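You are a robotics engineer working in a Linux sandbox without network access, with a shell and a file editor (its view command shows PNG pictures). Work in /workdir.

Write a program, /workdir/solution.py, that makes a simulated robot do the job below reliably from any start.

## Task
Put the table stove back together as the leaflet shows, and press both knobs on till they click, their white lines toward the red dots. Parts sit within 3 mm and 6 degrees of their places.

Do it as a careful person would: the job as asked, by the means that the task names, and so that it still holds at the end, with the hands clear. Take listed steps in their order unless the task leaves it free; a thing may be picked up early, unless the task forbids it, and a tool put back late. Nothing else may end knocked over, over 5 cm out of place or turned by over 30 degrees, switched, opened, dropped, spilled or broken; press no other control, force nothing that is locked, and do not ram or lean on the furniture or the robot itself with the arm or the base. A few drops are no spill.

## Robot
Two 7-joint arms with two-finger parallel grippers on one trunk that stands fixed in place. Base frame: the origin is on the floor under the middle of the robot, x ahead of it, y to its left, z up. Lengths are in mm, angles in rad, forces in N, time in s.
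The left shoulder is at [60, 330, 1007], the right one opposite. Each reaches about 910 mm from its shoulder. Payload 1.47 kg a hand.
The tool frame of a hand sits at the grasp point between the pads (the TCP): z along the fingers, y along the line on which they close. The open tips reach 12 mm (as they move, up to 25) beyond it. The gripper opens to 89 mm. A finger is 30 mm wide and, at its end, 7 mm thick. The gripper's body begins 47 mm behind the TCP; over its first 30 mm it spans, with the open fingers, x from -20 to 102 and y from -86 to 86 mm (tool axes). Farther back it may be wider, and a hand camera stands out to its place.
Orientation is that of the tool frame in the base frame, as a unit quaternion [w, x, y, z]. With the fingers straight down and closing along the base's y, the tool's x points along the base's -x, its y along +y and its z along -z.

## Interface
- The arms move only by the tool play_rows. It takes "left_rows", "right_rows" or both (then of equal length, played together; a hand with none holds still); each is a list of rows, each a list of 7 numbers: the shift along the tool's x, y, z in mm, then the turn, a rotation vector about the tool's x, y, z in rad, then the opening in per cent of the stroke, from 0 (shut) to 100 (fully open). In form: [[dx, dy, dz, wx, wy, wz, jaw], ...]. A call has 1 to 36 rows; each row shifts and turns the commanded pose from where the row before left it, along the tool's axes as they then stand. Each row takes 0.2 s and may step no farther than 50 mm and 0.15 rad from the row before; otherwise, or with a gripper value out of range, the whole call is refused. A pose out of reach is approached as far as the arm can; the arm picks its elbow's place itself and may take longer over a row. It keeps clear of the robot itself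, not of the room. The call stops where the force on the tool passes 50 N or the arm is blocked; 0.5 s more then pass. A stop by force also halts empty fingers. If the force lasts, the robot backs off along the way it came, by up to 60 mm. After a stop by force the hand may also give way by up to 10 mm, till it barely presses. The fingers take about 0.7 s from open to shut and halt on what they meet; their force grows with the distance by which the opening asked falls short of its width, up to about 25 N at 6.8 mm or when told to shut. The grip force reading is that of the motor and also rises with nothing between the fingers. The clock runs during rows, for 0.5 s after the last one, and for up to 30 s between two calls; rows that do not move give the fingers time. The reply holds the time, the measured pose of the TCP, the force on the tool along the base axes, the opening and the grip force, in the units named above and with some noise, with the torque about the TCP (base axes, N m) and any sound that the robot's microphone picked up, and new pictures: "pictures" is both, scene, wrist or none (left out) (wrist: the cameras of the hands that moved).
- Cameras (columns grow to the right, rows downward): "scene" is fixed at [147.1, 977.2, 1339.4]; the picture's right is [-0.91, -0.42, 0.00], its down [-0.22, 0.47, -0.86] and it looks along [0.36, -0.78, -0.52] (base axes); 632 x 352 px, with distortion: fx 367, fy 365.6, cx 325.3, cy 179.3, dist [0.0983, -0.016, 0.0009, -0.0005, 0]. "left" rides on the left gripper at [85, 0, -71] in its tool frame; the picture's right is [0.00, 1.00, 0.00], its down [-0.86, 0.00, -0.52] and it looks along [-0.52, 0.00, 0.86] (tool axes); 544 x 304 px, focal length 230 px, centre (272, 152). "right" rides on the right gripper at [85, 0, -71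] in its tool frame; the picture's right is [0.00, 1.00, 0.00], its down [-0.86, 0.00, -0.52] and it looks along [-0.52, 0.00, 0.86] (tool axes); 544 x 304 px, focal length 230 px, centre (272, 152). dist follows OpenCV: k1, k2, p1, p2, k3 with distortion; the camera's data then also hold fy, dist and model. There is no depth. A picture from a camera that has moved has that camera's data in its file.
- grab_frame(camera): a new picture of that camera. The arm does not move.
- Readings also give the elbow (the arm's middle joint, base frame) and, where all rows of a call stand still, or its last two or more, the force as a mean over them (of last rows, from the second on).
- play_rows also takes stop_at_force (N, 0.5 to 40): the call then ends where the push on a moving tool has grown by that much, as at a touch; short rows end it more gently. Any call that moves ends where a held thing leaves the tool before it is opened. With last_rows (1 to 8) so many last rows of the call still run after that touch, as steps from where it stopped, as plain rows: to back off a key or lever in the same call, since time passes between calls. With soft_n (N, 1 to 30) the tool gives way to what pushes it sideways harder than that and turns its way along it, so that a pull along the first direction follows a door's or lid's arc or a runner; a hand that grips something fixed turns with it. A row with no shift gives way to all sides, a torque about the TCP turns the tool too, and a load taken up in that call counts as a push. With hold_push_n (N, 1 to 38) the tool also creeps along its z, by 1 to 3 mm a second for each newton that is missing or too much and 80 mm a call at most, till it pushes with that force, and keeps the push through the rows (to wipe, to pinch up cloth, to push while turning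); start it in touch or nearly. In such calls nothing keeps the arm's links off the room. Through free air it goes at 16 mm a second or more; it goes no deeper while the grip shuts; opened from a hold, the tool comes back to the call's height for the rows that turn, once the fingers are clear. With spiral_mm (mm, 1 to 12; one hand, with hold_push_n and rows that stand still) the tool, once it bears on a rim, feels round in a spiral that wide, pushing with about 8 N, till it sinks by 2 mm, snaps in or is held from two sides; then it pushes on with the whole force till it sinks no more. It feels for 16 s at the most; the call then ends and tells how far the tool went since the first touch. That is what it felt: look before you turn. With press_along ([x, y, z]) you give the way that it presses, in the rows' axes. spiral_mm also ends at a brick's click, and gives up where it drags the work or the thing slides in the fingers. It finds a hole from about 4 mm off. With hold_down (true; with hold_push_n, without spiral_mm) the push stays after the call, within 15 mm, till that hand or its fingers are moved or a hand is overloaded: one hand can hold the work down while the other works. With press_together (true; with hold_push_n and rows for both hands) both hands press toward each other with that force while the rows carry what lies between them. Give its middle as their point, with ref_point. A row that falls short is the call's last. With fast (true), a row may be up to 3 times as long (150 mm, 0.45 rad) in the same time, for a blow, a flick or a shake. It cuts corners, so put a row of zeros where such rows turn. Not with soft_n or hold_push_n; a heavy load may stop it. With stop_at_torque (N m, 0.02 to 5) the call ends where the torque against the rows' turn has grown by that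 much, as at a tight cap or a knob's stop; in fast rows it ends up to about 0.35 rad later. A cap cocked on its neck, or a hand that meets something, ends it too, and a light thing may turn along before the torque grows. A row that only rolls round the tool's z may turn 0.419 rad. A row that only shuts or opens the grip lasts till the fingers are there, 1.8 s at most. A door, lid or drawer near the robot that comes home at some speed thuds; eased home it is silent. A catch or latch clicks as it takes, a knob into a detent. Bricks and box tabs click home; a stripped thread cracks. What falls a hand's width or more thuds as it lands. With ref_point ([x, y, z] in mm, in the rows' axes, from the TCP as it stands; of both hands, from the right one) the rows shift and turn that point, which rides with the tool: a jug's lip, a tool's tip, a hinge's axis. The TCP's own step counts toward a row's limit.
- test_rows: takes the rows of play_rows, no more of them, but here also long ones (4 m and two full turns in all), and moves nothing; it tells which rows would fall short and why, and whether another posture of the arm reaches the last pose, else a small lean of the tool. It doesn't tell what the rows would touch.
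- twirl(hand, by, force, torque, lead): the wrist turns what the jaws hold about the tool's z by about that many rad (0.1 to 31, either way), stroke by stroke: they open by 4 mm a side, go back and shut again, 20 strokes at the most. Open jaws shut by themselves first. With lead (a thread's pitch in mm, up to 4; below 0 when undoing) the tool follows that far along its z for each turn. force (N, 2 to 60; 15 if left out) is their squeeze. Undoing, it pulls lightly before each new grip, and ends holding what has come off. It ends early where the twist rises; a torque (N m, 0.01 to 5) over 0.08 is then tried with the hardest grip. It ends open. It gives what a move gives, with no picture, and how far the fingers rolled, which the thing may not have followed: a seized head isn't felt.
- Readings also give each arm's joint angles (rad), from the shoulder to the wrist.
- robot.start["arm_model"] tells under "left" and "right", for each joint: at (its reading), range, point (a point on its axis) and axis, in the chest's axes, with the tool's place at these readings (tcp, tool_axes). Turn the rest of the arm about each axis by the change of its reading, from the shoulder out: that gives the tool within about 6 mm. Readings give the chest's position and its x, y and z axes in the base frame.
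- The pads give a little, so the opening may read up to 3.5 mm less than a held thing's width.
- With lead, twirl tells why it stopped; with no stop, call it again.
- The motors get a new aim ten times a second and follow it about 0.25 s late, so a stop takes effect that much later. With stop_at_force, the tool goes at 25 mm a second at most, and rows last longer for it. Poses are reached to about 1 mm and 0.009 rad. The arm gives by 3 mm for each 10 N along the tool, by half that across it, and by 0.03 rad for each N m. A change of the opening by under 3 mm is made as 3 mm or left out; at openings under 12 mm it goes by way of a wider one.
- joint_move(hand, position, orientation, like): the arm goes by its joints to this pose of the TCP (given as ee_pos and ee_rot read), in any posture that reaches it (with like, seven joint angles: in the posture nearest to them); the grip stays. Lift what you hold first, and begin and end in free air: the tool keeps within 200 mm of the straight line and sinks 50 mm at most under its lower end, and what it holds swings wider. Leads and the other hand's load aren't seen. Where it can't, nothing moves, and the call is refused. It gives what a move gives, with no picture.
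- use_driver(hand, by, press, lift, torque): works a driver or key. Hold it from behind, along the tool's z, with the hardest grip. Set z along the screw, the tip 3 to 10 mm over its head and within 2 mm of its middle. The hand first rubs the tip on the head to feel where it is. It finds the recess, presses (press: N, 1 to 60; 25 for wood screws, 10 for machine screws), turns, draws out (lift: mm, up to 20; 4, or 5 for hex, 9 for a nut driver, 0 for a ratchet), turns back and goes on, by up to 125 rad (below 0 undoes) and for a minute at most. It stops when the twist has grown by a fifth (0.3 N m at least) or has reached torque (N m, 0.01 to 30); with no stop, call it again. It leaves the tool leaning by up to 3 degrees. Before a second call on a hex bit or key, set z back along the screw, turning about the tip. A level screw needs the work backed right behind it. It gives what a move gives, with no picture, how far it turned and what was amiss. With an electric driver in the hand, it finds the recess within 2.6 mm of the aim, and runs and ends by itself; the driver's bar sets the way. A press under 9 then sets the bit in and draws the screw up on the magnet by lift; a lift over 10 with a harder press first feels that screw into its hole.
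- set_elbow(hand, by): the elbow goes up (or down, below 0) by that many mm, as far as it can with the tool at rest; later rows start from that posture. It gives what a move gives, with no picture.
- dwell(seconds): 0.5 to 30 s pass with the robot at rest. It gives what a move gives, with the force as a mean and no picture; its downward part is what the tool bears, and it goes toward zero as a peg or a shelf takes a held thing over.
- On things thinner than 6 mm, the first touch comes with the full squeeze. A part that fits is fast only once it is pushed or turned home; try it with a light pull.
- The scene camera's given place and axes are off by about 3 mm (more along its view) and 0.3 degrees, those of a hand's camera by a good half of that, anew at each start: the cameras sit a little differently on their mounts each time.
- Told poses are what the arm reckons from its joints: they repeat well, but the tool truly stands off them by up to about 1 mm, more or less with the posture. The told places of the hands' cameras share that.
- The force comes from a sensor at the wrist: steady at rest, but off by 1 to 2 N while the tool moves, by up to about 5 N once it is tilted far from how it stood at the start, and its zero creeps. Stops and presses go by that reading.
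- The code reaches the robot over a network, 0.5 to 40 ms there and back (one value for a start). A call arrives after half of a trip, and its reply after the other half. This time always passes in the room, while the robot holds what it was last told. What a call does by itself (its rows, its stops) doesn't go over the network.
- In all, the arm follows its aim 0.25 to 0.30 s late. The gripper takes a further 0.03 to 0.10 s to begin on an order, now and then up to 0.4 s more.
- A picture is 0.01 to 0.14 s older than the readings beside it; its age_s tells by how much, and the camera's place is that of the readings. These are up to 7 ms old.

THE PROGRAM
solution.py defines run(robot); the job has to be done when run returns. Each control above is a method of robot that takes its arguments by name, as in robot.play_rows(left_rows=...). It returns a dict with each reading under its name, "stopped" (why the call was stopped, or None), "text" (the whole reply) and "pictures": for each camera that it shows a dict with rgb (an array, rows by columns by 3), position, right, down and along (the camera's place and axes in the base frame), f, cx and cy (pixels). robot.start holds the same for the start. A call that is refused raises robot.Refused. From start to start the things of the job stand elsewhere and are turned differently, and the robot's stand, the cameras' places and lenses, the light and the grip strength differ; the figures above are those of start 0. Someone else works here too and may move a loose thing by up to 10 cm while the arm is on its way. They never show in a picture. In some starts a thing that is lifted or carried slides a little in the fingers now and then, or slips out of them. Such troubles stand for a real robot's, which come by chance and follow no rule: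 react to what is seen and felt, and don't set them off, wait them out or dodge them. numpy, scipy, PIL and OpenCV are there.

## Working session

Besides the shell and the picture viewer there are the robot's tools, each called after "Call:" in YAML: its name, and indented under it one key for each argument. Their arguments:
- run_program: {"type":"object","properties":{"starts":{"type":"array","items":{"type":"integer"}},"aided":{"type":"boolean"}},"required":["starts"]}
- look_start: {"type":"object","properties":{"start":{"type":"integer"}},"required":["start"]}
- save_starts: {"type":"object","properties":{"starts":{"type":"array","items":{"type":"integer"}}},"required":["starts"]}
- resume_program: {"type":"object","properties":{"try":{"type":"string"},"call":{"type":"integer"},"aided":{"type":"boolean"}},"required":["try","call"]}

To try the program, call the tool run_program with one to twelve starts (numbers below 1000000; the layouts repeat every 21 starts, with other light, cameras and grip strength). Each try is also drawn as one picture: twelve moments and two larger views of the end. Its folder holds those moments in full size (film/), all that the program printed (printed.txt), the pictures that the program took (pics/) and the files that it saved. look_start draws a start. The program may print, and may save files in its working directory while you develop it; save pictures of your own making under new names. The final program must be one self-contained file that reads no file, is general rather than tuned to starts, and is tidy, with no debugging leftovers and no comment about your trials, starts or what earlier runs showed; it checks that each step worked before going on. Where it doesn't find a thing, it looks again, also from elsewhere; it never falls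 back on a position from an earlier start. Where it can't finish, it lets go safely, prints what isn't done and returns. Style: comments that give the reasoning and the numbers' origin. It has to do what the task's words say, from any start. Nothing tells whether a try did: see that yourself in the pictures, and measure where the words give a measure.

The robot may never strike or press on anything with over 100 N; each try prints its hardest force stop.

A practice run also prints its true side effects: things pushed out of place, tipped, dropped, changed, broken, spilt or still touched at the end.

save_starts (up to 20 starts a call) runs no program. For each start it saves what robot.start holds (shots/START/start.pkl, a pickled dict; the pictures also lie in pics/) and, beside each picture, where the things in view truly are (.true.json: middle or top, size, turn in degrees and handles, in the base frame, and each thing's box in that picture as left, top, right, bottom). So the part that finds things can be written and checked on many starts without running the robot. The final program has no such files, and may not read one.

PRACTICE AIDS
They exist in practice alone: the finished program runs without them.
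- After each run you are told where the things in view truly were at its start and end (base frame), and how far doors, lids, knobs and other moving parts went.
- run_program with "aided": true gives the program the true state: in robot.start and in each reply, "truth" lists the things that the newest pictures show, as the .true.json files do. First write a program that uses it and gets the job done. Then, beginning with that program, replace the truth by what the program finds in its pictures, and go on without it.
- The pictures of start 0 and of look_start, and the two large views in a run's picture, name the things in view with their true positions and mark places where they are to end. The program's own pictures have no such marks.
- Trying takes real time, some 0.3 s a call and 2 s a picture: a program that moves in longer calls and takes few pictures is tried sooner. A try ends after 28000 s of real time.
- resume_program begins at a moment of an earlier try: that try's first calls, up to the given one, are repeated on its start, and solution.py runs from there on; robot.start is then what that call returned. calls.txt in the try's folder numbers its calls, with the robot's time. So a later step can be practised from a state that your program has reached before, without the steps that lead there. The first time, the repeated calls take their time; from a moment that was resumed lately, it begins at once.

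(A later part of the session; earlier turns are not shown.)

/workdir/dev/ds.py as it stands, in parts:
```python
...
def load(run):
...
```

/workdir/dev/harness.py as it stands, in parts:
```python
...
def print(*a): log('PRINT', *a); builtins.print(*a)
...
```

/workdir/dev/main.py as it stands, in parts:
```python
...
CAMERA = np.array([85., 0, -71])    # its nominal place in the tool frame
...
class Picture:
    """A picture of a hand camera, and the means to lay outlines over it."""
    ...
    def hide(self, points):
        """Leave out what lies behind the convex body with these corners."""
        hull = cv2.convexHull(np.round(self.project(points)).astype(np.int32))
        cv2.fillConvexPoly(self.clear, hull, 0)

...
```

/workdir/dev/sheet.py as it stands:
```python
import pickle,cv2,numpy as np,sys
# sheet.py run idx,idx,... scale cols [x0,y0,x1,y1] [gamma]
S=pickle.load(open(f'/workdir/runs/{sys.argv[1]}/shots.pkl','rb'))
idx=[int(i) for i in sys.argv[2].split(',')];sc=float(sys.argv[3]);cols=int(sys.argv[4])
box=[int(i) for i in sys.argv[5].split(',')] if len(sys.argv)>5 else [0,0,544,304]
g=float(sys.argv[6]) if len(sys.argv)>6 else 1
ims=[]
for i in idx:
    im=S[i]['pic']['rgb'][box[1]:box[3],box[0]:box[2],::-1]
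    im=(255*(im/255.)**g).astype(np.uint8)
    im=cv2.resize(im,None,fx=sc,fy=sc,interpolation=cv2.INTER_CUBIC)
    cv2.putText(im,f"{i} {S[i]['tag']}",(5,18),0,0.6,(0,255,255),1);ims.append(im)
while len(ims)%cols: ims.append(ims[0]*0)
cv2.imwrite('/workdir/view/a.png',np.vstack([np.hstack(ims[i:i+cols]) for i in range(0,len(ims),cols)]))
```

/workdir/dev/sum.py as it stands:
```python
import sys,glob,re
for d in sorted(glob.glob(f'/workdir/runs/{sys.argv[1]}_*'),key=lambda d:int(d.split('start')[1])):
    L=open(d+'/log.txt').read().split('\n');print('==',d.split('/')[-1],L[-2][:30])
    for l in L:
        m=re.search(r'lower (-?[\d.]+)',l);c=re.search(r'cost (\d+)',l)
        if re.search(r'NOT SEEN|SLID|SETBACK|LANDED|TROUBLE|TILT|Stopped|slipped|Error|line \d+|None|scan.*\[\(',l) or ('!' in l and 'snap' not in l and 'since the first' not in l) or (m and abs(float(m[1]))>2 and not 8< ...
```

Call:
run_program:
  starts: [37,38,39,40,41,42,43,44,45,46,47,48]
  aided: true

```text
start 37: the program ran to its end; ended at 446 s after 204 calls; force stops 0; side effects: none; picture: runs/024_start37/film.png
truly, at the start (base frame, mm): drip dish middle [557.0, 435.0, 746.0], turned -155.0 degrees; large burner cup middle [518.0, 247.0, 752.0], turned -99.0 degrees; large burner ring middle [491.0, 152.0, 748.0], turned -96.0 degrees; large burner cap middle [527.0, -82.0, 748.0], turned -79.0 degrees; pan support middle [833.0, 509.0, 769.0], turned -135.0 degrees; drip dish middle [548.0, -362.0, 746.0], turned -85.0 degrees; small burner cup middle [501.0, 17.0, 752.0], turned -98.0 degrees; small burner ring middle [485.0, -186.0, 748.0], turned -58.0 degrees; small burner cap middle [485.0, 84.0, 748.0], turned 8.0 degrees; pan support middle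 [744.0, -410.0, 769.0], turned -78.0 degrees; stove knob middle [691.0, 352.0, 752.0], turned -135.0 degrees; stove knob middle [584.0, -233.0, 752.0], turned -63.0 degrees; table stove middle [702.0, 50.0, 783.0], turned -90.0 degrees
truly, at the end (base frame, mm): drip dish middle [713.0, 177.0, 818.0], turned 175.0 degrees; large burner cup middle [713.0, 178.0, 826.0], turned 51.0 degrees; large burner ring middle [714.0, 178.0, 840.0], turned -66.0 degrees; large burner cap middle [714.0, 179.0, 849.0], turned 86.0 degrees; pan support middle [713.0, 177.0, 841.0], turned 180.0 degrees; drip dish middle [712.0, -77.0, 818.0], turned -70.0 degrees; small burner cup middle [711.0, -78.0, 826.0], turned -127.0 degrees; small burner ring middle [711.0, -77.0, 840.0], turned -58.0 degrees; small burner cap middle [711.0, -77.0, 849.0], turned -21.0 degrees; pan support middle [712.0, -77.0, 841.0], turned 0.0 degrees; stove knob middle [610.0, 86.0, 826.0], turned -90.0 degrees; stove knob middle [610.0, 14.0, 826.0], turned -90.0 degrees
The stove is together, and both knobs have clicked.

start 38: the program ran to its end; ended at 270 s after 92 calls; force stops 0; side effects: none; picture: runs/024_start38/film.png
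truly, at the start (base frame, mm): drip dish middle [530.0, 374.0, 746.0], turned -158.0 degrees; large burner cup middle [432.0, 177.0, 752.0], turned -85.0 degrees; large burner ring middle [467.0, 102.0, 748.0], turned 179.0 degrees; large burner cap middle [439.0, -347.0, 748.0], turned 0.0 degrees; pan support middle [781.0, 419.0, 769.0], turned -148.0 degrees; drip dish middle [572.0, -455.0, 746.0], turned -111.0 degrees; small burner cup middle [472.0, -39.0, 752.0], turned 3.0 degrees; small burner ring middle [437.0, -123.0, 748.0], turned -91.0 degrees; small burner cap middle [422.0, 32.0, 748.0], turned -4.0 degrees; pan support middle [829.0, -345.0, 769.0], turned 0.0 degrees; stove knob middle [426.0, 248.0, 752.0], turned 177.0 degrees; stove knob middle [531.0, -301.0, 752.0], turned -96.0 degrees; table stove middle [651.0, 0.0, 783.0], turned -90.0 degrees
truly, at the end (base frame, mm): drip dish middle [663.0, 128.0, 818.0], turned -178.0 degrees; large burner cup middle [432.0, 177.0, 752.0], turned -85.0 degrees; large burner ring middle [467.0, 102.0, 748.0], turned 179.0 degrees; large burner cap middle [439.0, -347.0, 748.0], turned 0.0 degrees; pan support middle [781.0, 419.0, 769.0], turned -148.0 degrees; drip dish middle [582.0, -317.0, 761.0], turned -101.0 degrees; small burner cup middle [472.0, -39.0, 752.0], turned 3.0 degrees; small burner ring middle [437.0, -123.0, 748.0], turned -91.0 degrees; small burner cap middle [422.0, 32.0, 748.0], turned -4.0 degrees; pan support middle [829.0, -345.0, 769.0], turned 0.0 degrees; stove knob middle [426.0, 248.0, 752.0], turned 177.0 degrees; stove knob middle [529.0, -300.0, 752.0], turned -96.0 degrees
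A drip dish slipped out of the fingers.
Stopped: no drip dish was found. Not done: drip dish on the right, large burner cup on the left, small burner cup on the right, large burner ring on the left, small burner ring on the right, large burner cap on the left, small burner cap on the right, pan support on the left, pan support on the right, knob on the left, knob on the right

start 39: the program ran to its end; ended at 458 s after 214 calls; force stops 0; side effects: none; picture: runs/024_start39/film.png
truly, at the start (base frame, mm): drip dish middle [550.0, 385.0, 746.0], turned 36.0 degrees; large burner cup middle [502.0, 156.0, 752.0], turned 168.0 degrees; large burner ring middle [499.0, 67.0, 748.0], turned 178.0 degrees; large burner cap middle [527.0, -203.0, 748.0], turned 172.0 degrees; pan support middle [779.0, 379.0, 769.0], turned 7.0 degrees; drip dish middle [589.0, -541.0, 746.0], turned -89.0 degrees; small burner cup middle [516.0, -96.0, 752.0], turned 130.0 degrees; small burner ring middle [477.0, -293.0, 748.0], turned -176.0 degrees; small burner cap middle [499.0, -1.0, 748.0], turned 48.0 degrees; pan support middle [777.0, -398.0, 769.0], turned -180.0 degrees; stove knob middle [594.0, 245.0, 752.0], turned -54.0 degrees; stove knob middle [551.0, -416.0, 752.0], turned 53.0 degrees; table stove middle [701.0, -50.0, 783.0], turned -90.0 degrees
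truly, at the end (base frame, mm): drip dish middle [711.0, 78.0, 818.0], turned -29.0 degrees; large burner cup middle [712.0, 77.0, 826.0], turned -161.0 degrees; large burner ring middle [713.0, 77.0, 840.0], turned 118.0 degrees; large burner cap middle [714.0, 77.0, 849.0], turned -173.0 degrees; pan support middle [711.0, 78.0, 841.0], turned 0.0 degrees; drip dish middle [712.0, -177.0, 818.0], turned -59.0 degrees; pan support middle [712.0, -177.0, 841.0], turned -90.0 degrees; stove knob middle [610.0, -14.0, 826.0], turned -90.0 degrees; stove knob middle [610.0, -86.0, 826.0], turned -90.0 degrees
The stove is together, and both knobs have clicked.

start 40: the program ran to its end; ended at 445 s after 206 calls; force stops 0; side effects: none; picture: runs/024_start40/film.png
truly, at the start (base frame, mm): drip dish middle [541.0, 289.0, 746.0], turned -2.0 degrees; large burner cup middle [488.0, 34.0, 752.0], turned -82.0 degrees; large burner ring middle [512.0, -69.0, 748.0], turned -94.0 degrees; large burner cap middle [495.0, -266.0, 748.0], turned -100.0 degrees; pan support middle [782.0, 267.0, 769.0], turned -157.0 degrees; drip dish middle [541.0, -562.0, 746.0], turned 47.0 degrees; small burner cup middle [514.0, -146.0, 752.0], turned -92.0 degrees; small burner ring middle [601.0, -396.0, 748.0], turned -73.0 degrees; small burner cap middle [469.0, 152.0, 748.0], turned 96.0 degrees; pan support middle [803.0, -465.0, 769.0], turned 92.0 degrees; stove knob middle [579.0, 174.0, 752.0], turned 113.0 degrees; stove knob middle [489.0, -352.0, 752.0], turned 56.0 degrees; table stove middle [701.0, -100.0, 783.0], turned -90.0 degrees
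truly, at the end (base frame, mm): drip dish middle [712.0, 27.0, 818.0], turned -32.0 degrees; large burner cup middle [712.0, 28.0, 826.0], turned -98.0 degrees; large burner ring middle [713.0, 29.0, 840.0], turned -94.0 degrees; large burner cap middle [713.0, 30.0, 849.0], turned -85.0 degrees; pan support middle [712.0, 27.0, 841.0], turned 180.0 degrees; drip dish middle [712.0, -227.0, 818.0], turned 91.0 degrees; small burner cup middle [712.0, -228.0, 826.0], turned -108.0 degrees; small burner ring middle [713.0, -227.0, 840.0], turned 1.0 degrees; small burner cap middle [713.0, -227.0, 849.0], turned 66.0 degrees; pan support middle [713.0, -227.0, 841.0], turned -180.0 degrees; stove knob middle [610.0, -64.0, 826.0], turned -89.0 degrees; stove knob middle [610.0, -136.0, 826.0], turned -90.0 degrees
The stove is together, and both knobs have clicked.

start 41: the program ran to its end; ended at 484 s after 212 calls; force stops 0; side effects: none; picture: runs/024_start41/film.png
truly, at the start (base frame, mm): drip dish middle [541.0, 360.0, 746.0], turned 152.0 degrees; large burner cup middle [446.0, 196.0, 752.0], turned -92.0 degrees; large burner ring middle [468.0, 106.0, 748.0], turned -87.0 degrees; large burner cap middle [455.0, -86.0, 748.0], turned -96.0 degrees; pan support middle [803.0, 401.0, 769.0], turned -20.0 degrees; drip dish middle [569.0, -384.0, 746.0], turned -88.0 degrees; small burner cup middle [475.0, 6.0, 752.0], turned 90.0 degrees; small burner ring middle [437.0, -190.0, 748.0], turned 7.0 degrees; small burner cap middle [415.0, -7.0, 748.0], turned -116.0 degrees; pan support middle [790.0, -353.0, 769.0], turned 164.0 degrees; stove knob middle [414.0, 281.0, 752.0], turned -122.0 degrees; stove knob middle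 [432.0, -296.0, 752.0], turned -75.0 degrees; table stove middle [652.0, 0.0, 783.0], turned -90.0 degrees
truly, at the end (base frame, mm): drip dish middle [663.0, 127.0, 818.0], turned 137.0 degrees; large burner cup middle [662.0, 128.0, 826.0], turned -92.0 degrees; large burner ring middle [662.0, 128.0, 840.0], turned -102.0 degrees; large burner cap middle [662.0, 129.0, 849.0], turned -80.0 degrees; pan support middle [663.0, 127.0, 841.0], turned -90.0 degrees; drip dish middle [663.0, -128.0, 818.0], turned -67.0 degrees; small burner cup middle [662.0, -129.0, 826.0], turned -58.0 degrees; small burner ring middle [663.0, -129.0, 840.0], turned 7.0 degrees; small burner cap middle [663.0, -129.0, 849.0], turned -146.0 degrees; pan support middle [663.0, -129.0, 841.0], turned 180.0 degrees; stove knob middle [560.0, 36.0, 826.0], turned -90.0 degrees; stove knob middle [560.0, -36.0, 826.0], turned -91.0 degrees
The stove is together, and both knobs have clicked.

start 42: the program ran to its end; ended at 484 s after 209 calls; force stops 0; side effects: none; picture: runs/024_start42/film.png
truly, at the start (base frame, mm): drip dish middle [547.0, 513.0, 746.0], turned -134.0 degrees; large burner cup middle [463.0, 150.0, 752.0], turned -73.0 degrees; large burner ring middle [458.0, 48.0, 748.0], turned -122.0 degrees; large burner cap middle [457.0, -118.0, 748.0], turned -112.0 degrees; pan support middle [759.0, 481.0, 769.0], turned -78.0 degrees; drip dish middle [535.0, -450.0, 746.0], turned -34.0 degrees; small burner cup middle [444.0, -41.0, 752.0], turned -112.0 degrees; small burner ring middle [449.0, -187.0, 748.0], turned -86.0 degrees; small burner cap middle [429.0, 238.0, 748.0], turned -72.0 degrees; pan support middle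 [745.0, -411.0, 769.0], turned 17.0 degrees; stove knob middle [619.0, 344.0, 752.0], turned 118.0 degrees; stove knob middle [465.0, -285.0, 752.0], turned -77.0 degrees; table stove middle [652.0, 0.0, 783.0], turned -90.0 degrees
truly, at the end (base frame, mm): drip dish middle [662.0, 128.0, 818.0], turned -164.0 degrees; large burner cup middle [663.0, 128.0, 826.0], turned -58.0 degrees; large burner ring middle [663.0, 127.0, 840.0], turned -106.0 degrees; large burner cap middle [663.0, 127.0, 849.0], turned -97.0 degrees; pan support middle [663.0, 128.0, 841.0], turned 180.0 degrees; drip dish middle [662.0, -127.0, 818.0], turned 38.0 degrees; small burner cup middle [662.0, -128.0, 826.0], turned -121.0 degrees; small burner ring middle [663.0, -128.0, 840.0], turned -117.0 degrees; small burner cap middle [663.0, -128.0, 849.0], turned -118.0 degrees; pan support middle [663.0, -127.0, 841.0], turned 90.0 degrees; stove knob middle [560.0, 36.0, 826.0], turned -89.0 degrees; stove knob middle [560.0, -36.0, 826.0], turned -90.0 degrees
The stove is together, and both knobs have clicked.

start 43: the program ran to its end; ended at 471 s after 214 calls; force stops 0; side effects: none; picture: runs/024_start43/film.png
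truly, at the start (base frame, mm): drip dish middle [532.0, 384.0, 746.0], turned 39.0 degrees; large burner cup middle [500.0, 146.0, 752.0], turned -82.0 degrees; large burner ring middle [493.0, 45.0, 748.0], turned -89.0 degrees; large burner cap middle [513.0, -155.0, 748.0], turned 156.0 degrees; pan support middle [740.0, 417.0, 769.0], turned 158.0 degrees; drip dish middle [524.0, -468.0, 746.0], turned -96.0 degrees; small burner cup middle [521.0, -83.0, 752.0], turned -90.0 degrees; small burner ring middle [514.0, -244.0, 748.0], turned -98.0 degrees; small burner cap middle [500.0, -21.0, 748.0], turned -68.0 degrees; pan support middle [781.0, -483.0, 769.0], turned -138.0 degrees; stove knob middle [609.0, 226.0, 752.0], turned 111.0 degrees; stove knob middle [477.0, -321.0, 752.0], turned 79.0 degrees; table stove middle [701.0, -50.0, 783.0], turned -90.0 degrees
truly, at the end (base frame, mm): drip dish middle [711.0, 77.0, 818.0], turned 24.0 degrees; large burner cup middle [712.0, 77.0, 826.0], turned -67.0 degrees; large burner ring middle [712.0, 77.0, 840.0], turned -59.0 degrees; large burner cap middle [713.0, 77.0, 849.0], turned 171.0 degrees; pan support middle [711.0, 78.0, 841.0], turned 90.0 degrees; drip dish middle [712.0, -177.0, 818.0], turned -66.0 degrees; small burner cup middle [712.0, -178.0, 826.0], turned -105.0 degrees; small burner ring middle [713.0, -178.0, 840.0], turned -114.0 degrees; small burner cap middle [713.0, -177.0, 849.0], turned -84.0 degrees; pan support middle [712.0, -177.0, 841.0], turned -90.0 degrees; stove knob middle [610.0, -14.0, 826.0], turned -91.0 degrees; stove knob middle [610.0, -86.0, 826.0], turned -90.0 degrees
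The stove is together, and both knobs have clicked.

start 44: the program ran to its end; ended at 509 s after 236 calls; force stops 0; side effects: none; picture: runs/024_start44/film.png
truly, at the start (base frame, mm): drip dish middle [477.0, 312.0, 746.0], turned -98.0 degrees; large burner cup middle [471.0, 87.0, 752.0], turned -88.0 degrees; large burner ring middle [447.0, -1.0, 748.0], turned -176.0 degrees; large burner cap middle [448.0, -283.0, 748.0], turned -152.0 degrees; pan support middle [684.0, 351.0, 769.0], turned 51.0 degrees; drip dish middle [540.0, -529.0, 746.0], turned 171.0 degrees; small burner cup middle [472.0, -202.0, 752.0], turned -12.0 degrees; small burner ring middle [434.0, -77.0, 748.0], turned -98.0 degrees; small burner cap middle [705.0, 187.0, 748.0], turned -171.0 degrees; pan support middle [773.0, -486.0, 769.0], turned -143.0 degrees; stove knob middle [573.0, 204.0, 752.0], turned -82.0 degrees; stove knob middle [501.0, -390.0, 752.0], turned -73.0 degrees; table stove middle [652.0, -100.0, 783.0], turned -90.0 degrees
truly, at the end (base frame, mm): drip dish middle [662.0, 27.0, 818.0], turned -129.0 degrees; large burner cup middle [662.0, 28.0, 826.0], turned 44.0 degrees; large burner ring middle [662.0, 27.0, 840.0], turned -165.0 degrees; large burner cap middle [663.0, 28.0, 849.0], turned -122.0 degrees; pan support middle [662.0, 27.0, 841.0], turned 0.0 degrees; drip dish middle [663.0, -227.0, 818.0], turned -158.0 degrees; small burner cup middle [662.0, -229.0, 826.0], turned -157.0 degrees; small burner ring middle [662.0, -229.0, 840.0], turned -112.0 degrees; small burner cap middle [661.0, -229.0, 849.0], turned -170.0 degrees; pan support middle [663.0, -227.0, 841.0], turned -90.0 degrees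; stove knob middle [560.0, -64.0, 826.0], turned -90.0 degrees; stove knob middle [560.0, -136.0, 826.0], turned -90.0 degrees
A large burner ring slipped out of the fingers.
A pan support slipped out of the fingers.
The stove is together, and both knobs have clicked.

start 45: the program ran to its end; ended at 447 s after 205 calls; force stops 0; side effects: none; picture: runs/024_start45/film.png
truly, at the start (base frame, mm): drip dish middle [546.0, 436.0, 746.0], turned -138.0 degrees; large burner cup middle [595.0, 244.0, 752.0], turned 90.0 degrees; large burner ring middle [498.0, 61.0, 748.0], turned -94.0 degrees; large burner cap middle [524.0, -153.0, 748.0], turned -79.0 degrees; pan support middle [770.0, 330.0, 769.0], turned -126.0 degrees; drip dish middle [553.0, -416.0, 746.0], turned -81.0 degrees; small burner cup middle [527.0, -74.0, 752.0], turned -82.0 degrees; small burner ring middle [480.0, -236.0, 748.0], turned -99.0 degrees; small burner cap middle [464.0, -167.0, 748.0], turned 177.0 degrees; pan support middle [839.0, -406.0, 769.0], turned -11.0 degrees; stove knob middle [497.0, 246.0, 752.0], turned -49.0 degrees; stove knob middle [526.0, -298.0, 752.0], turned -179.0 degrees; table stove middle [702.0, -50.0, 783.0], turned -90.0 degrees
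truly, at the end (base frame, mm): drip dish middle [711.0, 78.0, 818.0], turned -168.0 degrees; large burner cup middle [712.0, 77.0, 826.0], turned 120.0 degrees; large burner ring middle [713.0, 77.0, 840.0], turned -79.0 degrees; large burner cap middle [713.0, 77.0, 849.0], turned -79.0 degrees; pan support middle [711.0, 78.0, 841.0], turned -179.0 degrees; drip dish middle [713.0, -178.0, 818.0], turned -52.0 degrees; pan support middle [713.0, -178.0, 841.0], turned 0.0 degrees; stove knob middle [610.0, -14.0, 826.0], turned -90.0 degrees; stove knob middle [610.0, -86.0, 826.0], turned -89.0 degrees
The stove is together, and both knobs have clicked.

start 46: the program ran to its end; ended at 450 s after 201 calls; force stops 0; side effects: none; picture: runs/024_start46/film.png
truly, at the start (base frame, mm): drip dish middle [591.0, 287.0, 746.0], turned 42.0 degrees; large burner cup middle [485.0, 104.0, 752.0], turned 115.0 degrees; large burner ring middle [514.0, -50.0, 748.0], turned -88.0 degrees; large burner cap middle [507.0, -300.0, 748.0], turned 14.0 degrees; pan support middle [805.0, 255.0, 769.0], turned -149.0 degrees; drip dish middle [586.0, -543.0, 746.0], turned -83.0 degrees; small burner cup middle [510.0, -186.0, 752.0], turned -82.0 degrees; small burner ring middle [493.0, -384.0, 748.0], turned 115.0 degrees; small burner cap middle [531.0, -128.0, 748.0], turned -93.0 degrees; pan support middle [809.0, -533.0, 769.0], turned -56.0 degrees; stove knob middle [568.0, 129.0, 752.0], turned -85.0 degrees; stove knob middle [664.0, -428.0, 752.0], turned 79.0 degrees; table stove middle [702.0, -150.0, 783.0], turned -90.0 degrees
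truly, at the end (base frame, mm): drip dish middle [711.0, -22.0, 818.0], turned 13.0 degrees; large burner cup middle [712.0, -23.0, 826.0], turned 115.0 degrees; large burner ring middle [713.0, -22.0, 840.0], turned -88.0 degrees; large burner cap middle [713.0, -22.0, 849.0], turned 43.0 degrees; pan support middle [712.0, -22.0, 841.0], turned -180.0 degrees; drip dish middle [712.0, -278.0, 818.0], turned -69.0 degrees; small burner cup middle [711.0, -278.0, 826.0], turned -113.0 degrees; small burner ring middle [711.0, -278.0, 840.0], turned 114.0 degrees; small burner cap middle [711.0, -278.0, 849.0], turned 87.0 degrees; pan support middle [712.0, -277.0, 841.0], turned 0.0 degrees; stove knob middle [610.0, -114.0, 826.0], turned -91.0 degrees; stove knob middle [610.0, -186.0, 826.0], turned -90.0 degrees
The stove is together, and both knobs have clicked.

start 47: the program ran to its end; ended at 513 s after 237 calls; force stops 0; side effects: none; picture: runs/024_start47/film.png
truly, at the start (base frame, mm): drip dish middle [496.0, 361.0, 746.0], turned -90.0 degrees; large burner cup middle [463.0, 141.0, 752.0], turned -100.0 degrees; large burner ring middle [464.0, 50.0, 748.0], turned -100.0 degrees; large burner cap middle [472.0, -213.0, 748.0], turned 22.0 degrees; pan support middle [751.0, 327.0, 769.0], turned 16.0 degrees; drip dish middle [509.0, -535.0, 746.0], turned -8.0 degrees; small burner cup middle [459.0, -104.0, 752.0], turned -82.0 degrees; small burner ring middle [529.0, -332.0, 748.0], turned -71.0 degrees; small burner cap middle [423.0, -40.0, 748.0], turned 80.0 degrees; pan support middle [704.0, -460.0, 769.0], turned 69.0 degrees; stove knob middle [446.0, 252.0, 752.0], turned 106.0 degrees; stove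 knob middle [452.0, -287.0, 752.0], turned -180.0 degrees
truly, at the end (base frame, mm): drip dish middle [662.0, 77.0, 818.0], turned -120.0 degrees; large burner cup middle [663.0, 78.0, 826.0], turned -116.0 degrees; large burner ring middle [663.0, 77.0, 840.0], turned -100.0 degrees; large burner cap middle [663.0, 77.0, 849.0], turned 158.0 degrees; pan support middle [663.0, 77.0, 841.0], turned 0.0 degrees; drip dish middle [662.0, -177.0, 818.0], turned 37.0 degrees; small burner cup middle [662.0, -178.0, 826.0], turned -96.0 degrees; small burner ring middle [662.0, -178.0, 840.0], turned 19.0 degrees; small burner cap middle [662.0, -178.0, 849.0], turned 115.0 degrees; pan support middle [662.0, -177.0, 841.0], turned 90.0 degrees; stove knob middle [560.0, -14.0, 826.0], turned -90.0 degrees
A large burner cup slipped out of the fingers.
A small burner cap slipped out of the fingers.
The stove is together, and both knobs have clicked.

start 48: the program ran to its end; ended at 473 s after 214 calls; force stops 0; side effects: none; picture: runs/024_start48/film.png
truly, at the start (base frame, mm): drip dish middle [464.0, 349.0, 746.0], turned -9.0 degrees; large burner cup middle [458.0, 118.0, 752.0], turned -86.0 degrees; large burner ring middle [437.0, -19.0, 748.0], turned -179.0 degrees; large burner cap middle [439.0, -242.0, 748.0], turned -160.0 degrees; pan support middle [680.0, 250.0, 769.0], turned -78.0 degrees; drip dish middle [461.0, -520.0, 746.0], turned 44.0 degrees; small burner cup middle [457.0, -153.0, 752.0], turned -88.0 degrees; small burner ring middle [432.0, -321.0, 748.0], turned -104.0 degrees; small burner cap middle [440.0, -92.0, 748.0], turned 161.0 degrees; pan support middle [895.0, -395.0, 769.0], turned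 9.0 degrees; stove knob middle [515.0, 186.0, 752.0], turned 166.0 degrees; stove knob middle [646.0, -372.0, 752.0], turned -176.0 degrees; table stove middle [651.0, -100.0, 783.0], turned -90.0 degrees
truly, at the end (base frame, mm): drip dish middle [662.0, 28.0, 818.0], turned -39.0 degrees; large burner cup middle [662.0, 27.0, 826.0], turned -86.0 degrees; large burner ring middle [662.0, 27.0, 840.0], turned -164.0 degrees; large burner cap middle [663.0, 27.0, 849.0], turned -130.0 degrees; pan support middle [661.0, 28.0, 841.0], turned -90.0 degrees; drip dish middle [662.0, -227.0, 818.0], turned 89.0 degrees; small burner cup middle [662.0, -228.0, 826.0], turned -43.0 degrees; small burner ring middle [662.0, -228.0, 840.0], turned -89.0 degrees; small burner cap middle [662.0, -227.0, 849.0], turned 147.0 degrees; pan support middle [663.0, -227.0, 841.0], turned 90.0 degrees; stove knob middle [560.0, -64.0, 826.0], turned -90.0 degrees; stove knob middle [560.0, -136.0, 826.0], turned -90.0 degrees
The stove is together, and both knobs have clicked.
```

```bash
cd /workdir; python dev/sum.py 024 220
```

```text
== 024_start37 [204   446] cpu 30.835102231
== 024_start38 [ 92   270] cpu 92.916205013
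[ 48   127]    ! play_rows ['stopped in row 13 (right hand): the held thing left the tool; the commanded pose is now the measured one']
[ 48   127] SETBACK it did not get over its place
[ 48   127] PRINT A drip dish slipped out of the fingers.
[ 49   128] LANDED drip dish from [  -1. -290.   13.] at [  -5. -317.  -57.] tilt 15
[ 52   132] scan #16 [ 586. -290.] 9 [('small burner cap', array([467.2, -30.2, 739.9]), 'err [ 45.2 -62.2  -0.1]')]
[ 86   246] scan #30 [ 607. -330.] 9 [('small burner cap', array([467.1, -30.2, 739.9]), 'err [ 45.1 -62.2  -0.1]')]
[ 88   254] scan #31 [ 608. -600.] 9 [('small burner cap', array([467.1, -30.2, 739.9]), 'err [ 45.1 -62.2  -0.1]')]
[ 90   261] scan #32 [ 847. -450.] 9 [('small burner cap', array([467.1, -30.2, 739.9]), 'err [ 45.1 -62.2  -0.1]')]
[ 90   261] PRINT Stopped: no drip dish was found. Not done: drip dish on the right, large burner cup on the left, small burner cup on the right, large burner ring on the left, small burner ring on the right, large burne
== 024_start39 [214   458] cpu 39.407645297
[ 18    48] scan #5 [549. 371.] 7 [('small burner cap', array([500.1,   6.6, 738.8]), 'err [ 1.1  7.6 -1.2]')]
[ 20    55] scan #6 [789. 350.] 8 [('small burner cap', array([500.1,   6.6, 738.8]), 'err [ 1.1  7.6 -1.2]')]
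[ 23    67] scan #7 [ 507. -179.] 10 [('large burner ring', array([499.4,  72.2, 738.8]), 'err [ 0.4  5.2 -1.2]'), ('large burner cup', array([502.8, 162. , 738.8]), 'err [ 0.8  6.  -1.2]')]
[ 25    74] scan #8 [ 546. -469.] 11 [('large burner ring', array([499.4,  72.2, 738.8]), 'err [ 0.4  5.2 -1.2]'), ('large burner cup', array([502.8, 162. , 738.8]), 'err [ 0.8  6.  -1.2]')]
[ 27    82] scan #9 [ 786. -450.] 12 [('large burner ring', array([499.4,  72.2, 738.8]), 'err [ 0.4  5.2 -1.2]'), ('large burner cup', array([502.8, 162. , 738.8]), 'err [ 0.8  6.  -1.2]')]
[ 30    94]   see #10 match 0.04 shift [ 2.3 -8.7] NOT SEEN err [12.7 50.9 -0.7]
[ 33    97] scan #11 [551. 385.] 12 [('large burner ring', array([499.4,  72.2, 738.8]), 'err [ 0.4  5.2 -1.2]')]
== 024_start40 [206   445] cpu 35.26803225400
[105   240]   lower 2.7 [-0.2, -0.4, -0.9]
== 024_start41 [212   484] cpu 37.24024221699
[ 87   229]   see #26 match 0.1 shift [-9.4  3.2] NOT SEEN err [-10.1 -56.7   0.1]
[126   310]   peek #37 [0.86, 0.66] seat [-1.3 -0.3  0. ] sunk [3.2] w 41.9 left slide [-0.6 -0.4  0.7] tilt 0 SLID
== 024_start42 [209   484] cpu 37.387613867
[ 42   120]   see #14 match 0.01 shift [  8.5 -10. ] NOT SEEN err [-52.6  38.6   0.7]
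== 024_start43 [214   471] cpu 40.175652949
[132   298]   peek #39 [0.86, 0.67] seat [0.6 1.  0. ] sunk [3.5] w 29.7 left slide [0.1 0.2 0.1] tilt 0 SLID
[140   313]   see #41 match 0.03 shift [-6.5  4.7  6.7] NOT SEEN err [ -6.4 -52.6  -0.3] yaw 0.2
== 024_start44 [236   510] cpu 52.00350237900
[ 23    71] scan #8 [ 496. -520.] 10 [('small burner cap', array([ 471.5, -191.5,  739.9]), 'err [-233.5 -378.5   -0.1]')]
[ 25    78] scan #9 [ 736. -500.] 11 [('small burner cap', array([ 471.5, -191.5,  739.9]), 'err [-233.5 -378.5   -0.1]')]
[ 98   243]    ! play_rows ['stopped in row 5 (left hand): the held thing left the tool; the commanded pose is now the measured one']
[ 98   243] SETBACK it slipped out
[ 98   243] PRINT A large burner ring slipped out of the fingers.
[ 99   244] LANDED large burner ring from [-141.  100.  -37.] at [-139.  101.  -72.] tilt 0
[166   381]   peek #50 [0.85, 0.5] seat [-0.6 -1.5  0. ] sunk [4.3] w 4.7 left slide [-1.3 -0.5 -2.5] tilt 2 SLID
[168   386]   lower -2.6 [-0.8, 0.5, 2.4]
[180   407]    ! play_rows ['stopped in row 8 (right hand): the held thing left the tool; the commanded pose is now the measured one']
[180   407] SETBACK it did not get over its place
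[180   407] PRINT A pan support slipped out of the fingers.
[181   408] LANDED pan support from [ 116. -353.   -6.] at [ 116. -378.  -72.] tilt 0
[206   451]   peek #61 [0.81, 0.69] seat [-0.4 -0.1  0. ] sunk [3.5] w 13.0 left slide [ 0.9 -0.5 -0.5] tilt 2 SLID
== 024_start45 [205   447] cpu 33.086324734
[ 18    52] scan #6 [785. 352.] 9 [('small burner cap', array([953.4, 122.8, 740.6]), 'err [489.4 289.8   0.6]')]
== 024_start46 [201   450] cpu 34.029702367
[106   249]   lower 3.0 [0.1, 0.3, -0.5]
== 024_start47 [237   513] cpu 40.72578149199
[ 61   157]    ! play_rows ['stopped in row 4 (left hand): the held thing left the tool; the commanded pose is now the measured one']
[ 61   157] SETBACK it did not get over its place
[ 61   157] PRINT A large burner cup slipped out of the fingers.
[ 62   158] LANDED large burner cup from [-119.  190.   13.] at [-137.  189.  -72.] tilt 0
[140   311]   see #41 match 0.12 shift [ 1.3 -4.3] NOT SEEN err [-35.8  69.7   0.3]
[151   335]    ! play_rows ['stopped in row 5 (right hand): the held thing left the tool; the commanded pose is now the measured one']
[151   335] SETBACK it slipped out
[151   335] PRINT A small burner cap slipped out of the fingers.
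[152   336] LANDED small burner cap from [-128.  -61.  -36.] at [-130.  -61.  -72.] tilt 0
== 024_start48 [214   473] cpu 35.466846036
[171   377]   see #50 match 0.1 shift [ 3.4 12.4 19.3] NOT SEEN err [-33.8 -42.5   0.2] yaw -8.6
```

```bash
cd /workdir; cat runs/024_start38/log.txt | cut -c1-200 | sed -n 8,40p; python dev/sheet.py 024_start38 15,16,17,18 1.2 2
```

```text
[ 26    79] scan #9 [ 737. -400.] 12 []
[ 26    79] plan drip dish [529.7 374.2 739.9] left cost 3 w 55 out 0 tilt 0 yaw 0>-15
[ 29    90]   see #10 match 0.89 shift [0.1 0.3] err [-0.2  0.6  0.4]
[ 31    93]   see #11 match 0.8 shift [-0.1 -0.3] err [-0.3  0.3  0.4]
[ 35   101]   peek #12 [0.87, 0.77] seat [ 0.7 -0.   0. ] sunk [0.6] w 55.2 left slide [ 0.4  0.1 -0.1] tilt 0 
[ 37   108]   lower -0.0 [-0.6, 0.3, -0.4]
[ 40   110]   see #13 match 0.88 shift [ 0.8 -0. ] err [-0.  -0.   0.4]
[ 40   110] plan drip dish [ 571.2 -453.7  739.9] right cost 2 w 55 out 0 tilt 0 yaw -15>15
[ 43   119]   see #14 match 0.91 shift [ 0.4 -0.7] err [-0.4  0.6  0.4]
[ 45   121]   see #15 match 0.82 shift [-0.   0.2] err [-0.5  0.8  0.4]
[ 48   127]    ! play_rows ['stopped in row 13 (right hand): the held thing left the tool; the commanded pose is now the measured one']
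[ 48   127] SETBACK it did not get over its place
[ 48   127] PRINT A drip dish slipped out of the fingers.
[ 49   128] LANDED drip dish from [  -1. -290.   13.] at [  -5. -317.  -57.] tilt 15
[ 52   132] scan #16 [ 586. -290.] 9 [('small burner cap', array([467.2, -30.2, 739.9]), 'err [ 45.2 -62.2  -0.1]')]
[ 56   143] scan #17 [456. 130.] 10 []
[ 58   150] scan #18 [496. 420.] 10 []
[ 60   156] scan #19 [736. 400.] 10 []
[ 64   168] scan #20 [ 457. -130.] 10 []
[ 66   175] scan #21 [ 497. -420.] 10 []
[ 68   182] scan #22 [ 737. -400.] 10 []
[ 71   194] scan #23 [417.  40.] 10 []
[ 73   201] scan #24 [416. 330.] 10 []
[ 75   207] scan #25 [606. 330.] 10 []
[ 77   214] scan #26 [606. 600.] 10 []
[ 79   220] scan #27 [846. 450.] 10 []
[ 82   232] scan #28 [417. -40.] 10 []
[ 84   240] scan #29 [ 417. -330.] 10 []
[ 86   246] scan #30 [ 607. -330.] 9 [('small burner cap', array([467.1, -30.2, 739.9]), 'err [ 45.1 -62.2  -0.1]')]
[ 88   254] scan #31 [ 608. -600.] 9 [('small burner cap', array([467.1, -30.2, 739.9]), 'err [ 45.1 -62.2  -0.1]')]
[ 90   261] scan #32 [ 847. -450.] 9 [('small burner cap', array([467.1, -30.2, 739.9]), 'err [ 45.1 -62.2  -0.1]')]
[ 90   261] PRINT Stopped: no drip dish was found. Not done: drip dish on the right, large burner cup on the left, small burner cup on the right, large burner ring on the left, small burner ring on th
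[ 92   270] cpu 92.916205013
```

View /workdir/view/a.png

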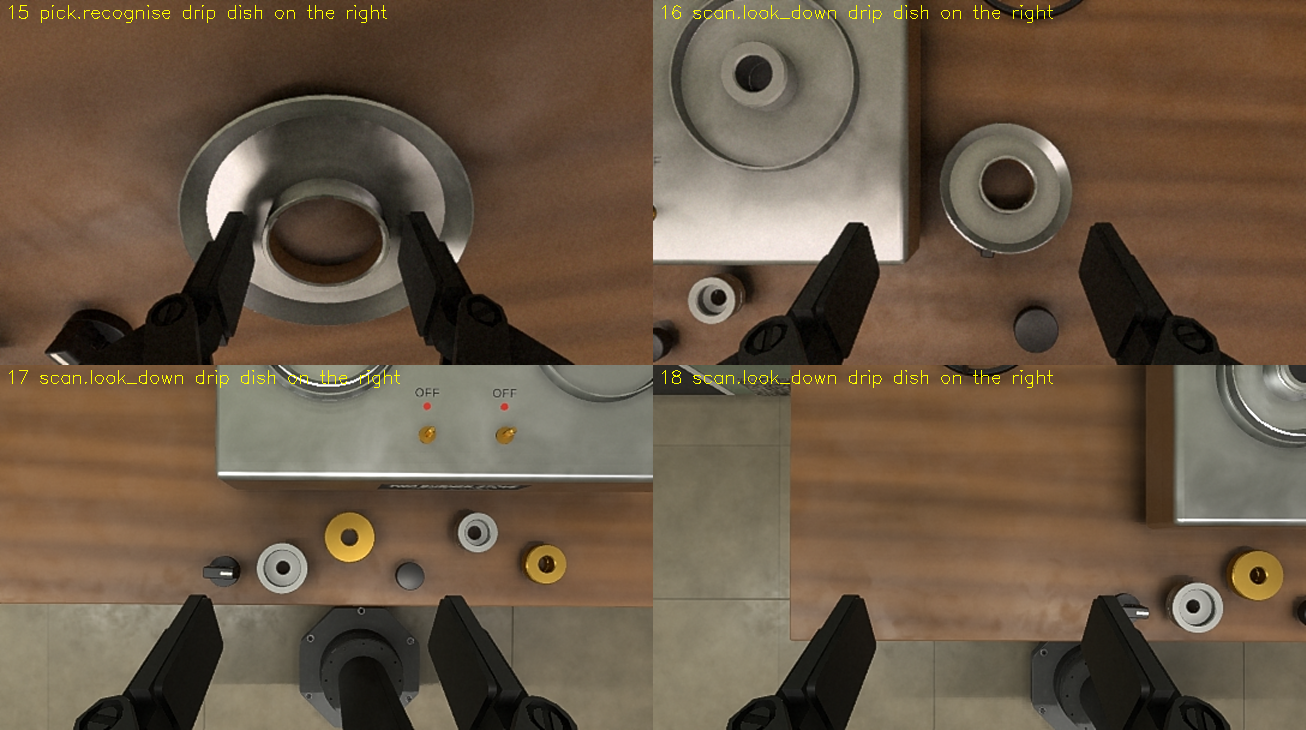

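```bash
cd /workdir; cat > dev/u1.py <<'E'
import pickle,sys,numpy as np
sys.path.insert(0,'/workdir/dev')
from main import *
np.set_printoptions(precision=2,suppress=True,linewidth=200)
def pic(s):
    P=Picture(s['pic'], s['p']+s['R']@(CAMERA+s['mount']))
    for hull, side in itertools.product((finger_hull, link_hull), (1, -1)):
        P.hide(s['p'] + (hull(s['width']) * [1, side, 1]) @ s['R'].T)
    return P
if __name__=='__main__':
  for run in ('023_start8','022_start4','021_start26','021_start28','021_start30','021_start31'):
    S=pickle.load(open(f'runs/{run}/shots.pkl','rb'))
    seen={}
    for i,s in enumerate(S):
        for t in s['truth']:
            if t['tilt']>3 and t['centre'][2]<900 and np.linalg.norm(np.array(t['centre'])-s['p'])>60:
                seen.setdefault((t['name'],tuple(t['centre']),t['tilt']),[]).append(i)
    for k,v in seen.items(): print(run,k,v)
  print(S[-1]['truth'][0])
E
python dev/u1.py
```

```text
023_start8 ('large burner cup', (447.0, 121.0, 752.0), 180) [12, 14, 15, 16, 17, 18, 19, 20, 21, 22, 23, 24, 25, 26, 27, 28, 29, 30, 31, 32, 33, 34, 35, 36, 37, 38, 39, 40, 41, 42, 43, 44, 45, 46]
023_start8 ('small burner cup', (450.0, -95.0, 752.0), 180) [18, 20, 21, 22, 23, 24, 25, 26, 27, 28, 29, 30, 31, 32, 33, 34, 35, 36, 37, 38, 39, 40, 41, 42, 43, 44, 45, 46]
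023_start8 ('large burner ring', (462.0, 47.0, 748.0), 180) [24, 26, 27, 28, 29]
023_start8 ('large burner ring', (462.0, 48.0, 748.0), 180) [30, 31, 32, 33, 34, 35, 36, 37, 38, 39, 40, 41, 42, 43, 44, 45, 46]
023_start8 ('small burner ring', (471.0, 6.0, 750.0), 8) [30, 31, 32, 33, 34, 35, 36, 37, 38, 39, 40, 41, 42, 43, 44, 45, 46]
023_start8 ('small burner cap', (367.0, -116.0, 8.0), 180) [30, 31, 32, 33, 34, 35, 36, 37, 38, 39, 40, 41, 42, 43, 44, 45, 46]
023_start8 ('large burner cap', (469.0, -162.0, 748.0), 180) [36, 38, 39, 40, 41, 42, 43, 44, 45, 46]
023_start8 ('stove knob', (421.0, 187.0, 752.0), 123) [44, 45, 46]
022_start4 ('large burner cap', (517.0, -211.0, 748.0), 180) [39, 40]
022_start4 ('large burner cap', (511.0, -201.0, 748.0), 180) [42, 43]
022_start4 ('large burner cap', (507.0, -215.0, 748.0), 180) [45, 46, 48, 49]
022_start4 ('large burner cap', (509.0, -217.0, 748.0), 180) [51, 52]
022_start4 ('large burner cap', (512.0, -217.0, 748.0), 180) [54, 55]
022_start4 ('large burner cap', (514.0, -217.0, 748.0), 180) [57, 58]
022_start4 ('large burner cap', (513.0, -215.0, 748.0), 180) [60]
021_start26 ('drip dish', (603.0, 114.0, 826.0), 8) [16, 17, 18, 19]
021_start26 ('drip dish', (568.0, -351.0, 758.0), 12) [18, 19, 20, 21, 22, 23, 24, 25, 26, 27, 28, 29, 30, 31, 32, 33, 34, 35, 36, 37, 38, 39, 40, 41, 42, 43, 44, 45, 46, 47, 48, 49, 50, 51, 52, 53, 54, 55, 56, 57, 58]
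021_start26 ('drip dish', (603.0, 111.0, 826.0), 8) [20, 21, 22, 23, 24, 25, 26, 27, 28, 29, 30, 31, 32, 33, 34, 35, 36, 37, 38]
021_start26 ('large burner cup', (548.0, 117.0, 832.0), 8) [20, 21, 22, 23, 24, 25, 26, 27, 28, 29, 30, 31, 32, 33, 34, 35, 36, 37, 38]
021_start26 ('drip dish', (599.0, 115.0, 826.0), 8) [39, 40, 41, 42, 43, 44, 45, 46, 47, 48, 49, 50, 51, 52, 53, 54, 55, 56, 57, 58, 59, 60]
021_start26 ('large burner cup', (545.0, 128.0, 833.0), 9) [39, 40, 41, 42, 43, 44, 45, 46, 47, 48]
021_start26 ('large burner ring', (601.0, 113.0, 842.0), 69) [39, 40, 41, 42, 43, 44, 45, 46]
021_start26 ('large burner ring', (601.0, 113.0, 842.0), 68) [47, 48, 49, 50, 51, 52, 53, 54, 55, 56, 57, 58, 59, 60]
021_start26 ('large burner cup', (545.0, 128.0, 832.0), 9) [49, 50, 51, 52, 53, 54, 55, 56, 57, 58, 59, 60, 61, 62, 63, 64, 65, 66, 67, 68]
021_start26 ('large burner cap', (627.0, 77.0, 839.0), 158) [49, 50, 51, 52, 53, 54, 55, 56, 57, 58, 59, 60, 61, 62, 63, 64, 65, 66, 67]
021_start26 ('small burner cap', (479.0, -119.0, 748.0), 180) [51, 52, 53, 54, 55, 56, 57, 58, 59, 60, 61, 62, 63, 64, 65, 66, 67, 68]
021_start26 ('pan support', (720.0, 218.0, 809.0), 37) [57, 58, 59, 60, 61, 62, 63, 64, 65, 66, 67, 68]
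021_start26 ('drip dish', (567.0, -350.0, 758.0), 12) [59, 60, 61, 62, 63, 64, 65, 66]
021_start26 ('pan support', (678.0, -332.0, 811.0), 39) [59, 60, 61, 62, 63, 64, 65, 66, 67, 68]
021_start26 ('drip dish', (598.0, 115.0, 826.0), 8) [61, 62, 63, 64, 65, 66, 67, 68]
021_start26 ('large burner ring', (601.0, 113.0, 842.0), 67) [61, 62, 63, 64, 65, 66, 67]
021_start26 ('large burner ring', (601.0, 113.0, 842.0), 66) [68]
021_start26 ('large burner cap', (626.0, 77.0, 839.0), 158) [68]
021_start28 ('drip dish', (646.0, -160.0, 826.0), 8) [18, 19, 20, 21, 22, 23, 24, 25, 26, 27, 28, 29, 30, 31]
021_start28 ('large burner cup', (641.0, 148.0, 829.0), 25) [25, 26, 27, 28, 29, 30, 31, 32, 33, 34]
021_start28 ('drip dish', (644.0, -160.0, 826.0), 8) [32, 33, 34, 35, 36, 37, 38, 50, 51, 52, 53, 54, 55, 56, 57, 58, 59]
021_start28 ('small burner cup', (607.0, -78.0, 829.0), 50) [32, 33, 34, 35, 36, 37, 38, 39, 40, 41, 42, 43, 44, 45, 46, 47, 48, 49]
021_start28 ('large burner ring', (673.0, 139.0, 835.0), 7) [35, 36, 37, 38, 39, 40, 41, 42, 43, 44, 45, 46, 47, 48, 49, 50, 51, 52, 53, 54, 55, 56, 57, 58, 59]
021_start28 ('drip dish', (645.0, -160.0, 826.0), 8) [39, 40, 41, 42, 43, 44, 45, 46, 47, 48, 49]
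021_start28 ('small burner ring', (515.0, -188.0, 748.0), 180) [39, 40, 41, 42, 43, 44, 45, 46, 47, 48, 49, 50, 51, 52, 53, 54, 55, 56, 57, 58, 59]
021_start28 ('large burner cap', (675.0, 138.0, 844.0), 7) [43, 44, 45, 46, 47, 48, 49, 50, 51, 52, 53, 54, 55, 56, 57, 58, 59]
021_start28 ('small burner cup', (616.0, -77.0, 829.0), 50) [50, 51, 52, 53, 54, 55, 56, 57, 58, 59]
021_start28 ('small burner cap', (631.0, -118.0, 828.0), 8) [50, 51, 52, 53, 54, 55, 56, 57, 58, 59]
021_start28 ('pan support', (729.0, 283.0, 811.0), 39) [54, 55, 56, 57, 58, 59]
021_start30 ('drip dish', (602.0, 117.0, 826.0), 8) [12, 13, 14, 15, 16]
021_start30 ('drip dish', (599.0, -200.0, 826.0), 8) [14, 15, 16, 17, 18, 19, 20]
021_start30 ('drip dish', (580.0, -205.0, 823.0), 5) [21, 22, 23, 24]
021_start30 ('small burner cup', (658.0, -180.0, 837.0), 33) [21, 22, 23, 24, 25, 26, 27, 28, 29, 30, 31, 32, 33, 34, 35, 36, 37, 38, 39, 40, 41, 42, 43, 44, 45, 46, 47, 48, 49, 50, 51]
021_start30 ('drip dish', (586.0, 126.0, 824.0), 6) [23, 24, 25, 26, 27, 28, 29, 30, 31, 32]
021_start30 ('large burner ring', (563.0, 92.0, 833.0), 19) [23, 24]
021_start30 ('large burner ring', (563.0, 92.0, 833.0), 20) [25, 26, 27, 28, 29, 30, 31, 32]
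021_start30 ('drip dish', (582.0, -209.0, 824.0), 6) [25, 26, 27, 28, 29, 30, 31, 32, 33, 34]
021_start30 ('small burner ring', (597.0, -243.0, 831.0), 37) [25, 26, 27, 28, 29, 30, 31, 32, 33, 34]
021_start30 ('drip dish', (586.0, 126.0, 823.0), 5) [33, 34, 35, 36, 37, 38, 39, 40, 41, 42, 43, 44, 45, 46, 47, 48, 49, 50, 51]
021_start30 ('large burner ring', (563.0, 92.0, 833.0), 18) [33, 34, 35, 36, 37, 38, 39, 40, 49, 50, 51]
021_start30 ('large burner cap', (616.0, 88.0, 833.0), 18) [33, 34, 35, 36, 37, 38, 39, 40]
021_start30 ('drip dish', (582.0, -209.0, 823.0), 5) [35, 36, 37, 38, 39, 40, 41, 42, 43, 44, 45]
021_start30 ('small burner ring', (596.0, -243.0, 832.0), 35) [35, 36, 37, 38, 39, 40, 41, 42, 43, 44, 45]
021_start30 ('small burner cap', (576.0, -163.0, 832.0), 45) [35, 36, 37, 38, 39, 40, 41, 42, 43, 44, 45]
021_start30 ('large burner ring', (563.0, 92.0, 833.0), 17) [41, 42, 43, 44, 45, 46, 47, 48]
021_start30 ('large burner cap', (617.0, 89.0, 833.0), 23) [41, 42, 43, 44, 45, 46, 47, 48]
021_start30 ('pan support', (671.0, 103.0, 854.0), 7) [41, 42, 43, 44, 45, 46, 47, 48, 49, 50, 51]
021_start30 ('drip dish', (581.0, -210.0, 823.0), 5) [46, 47, 48]
021_start30 ('small burner ring', (595.0, -243.0, 832.0), 34) [46, 47, 48, 49, 50, 51]
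021_start30 ('small burner cap', (571.0, -165.0, 830.0), 45) [46, 47, 48, 49, 50, 51]
021_start30 ('pan support', (673.0, -171.0, 851.0), 7) [46, 47, 48, 49, 50, 51]
021_start30 ('large burner cap', (618.0, 89.0, 833.0), 24) [49, 50, 51]
021_start30 ('drip dish', (581.0, -210.0, 823.0), 4) [49, 50, 51]
021_start31 ('large burner cup', (456.0, 45.0, 752.0), 180) [24, 25, 26, 27, 28, 29, 30, 31, 32, 33, 34, 35, 36, 37, 38, 39, 40, 41, 42, 43, 44, 45, 46, 47, 48, 49, 50]
021_start31 ('large burner ring', (454.0, -44.0, 748.0), 180) [30, 31, 32, 33, 34, 35, 36, 37, 38, 39, 40, 41, 42, 43, 44, 45, 46, 47, 48, 49, 50]
021_start31 ('small burner ring', (580.0, -295.0, 821.0), 6) [36, 37, 38, 39, 40, 41, 42, 43, 44, 45, 46, 47, 48]
021_start31 ('large burner cap', (621.0, -46.0, 824.0), 6) [41, 42, 43, 44, 45, 46, 47, 48, 49, 50]
021_start31 ('pan support', (689.0, 135.0, 810.0), 37) [47, 48, 49, 50]
021_start31 ('pan support', (668.0, -281.0, 849.0), 6) [49, 50]
{'name': 'drip dish', 'centre': [661.0, -23.0, 818.0], 'size': [128.0, 128.0, 13.0], 'yaw': -77.0, 'tilt': 0, 'foot_top_z': [812.0, 825.0]}
```

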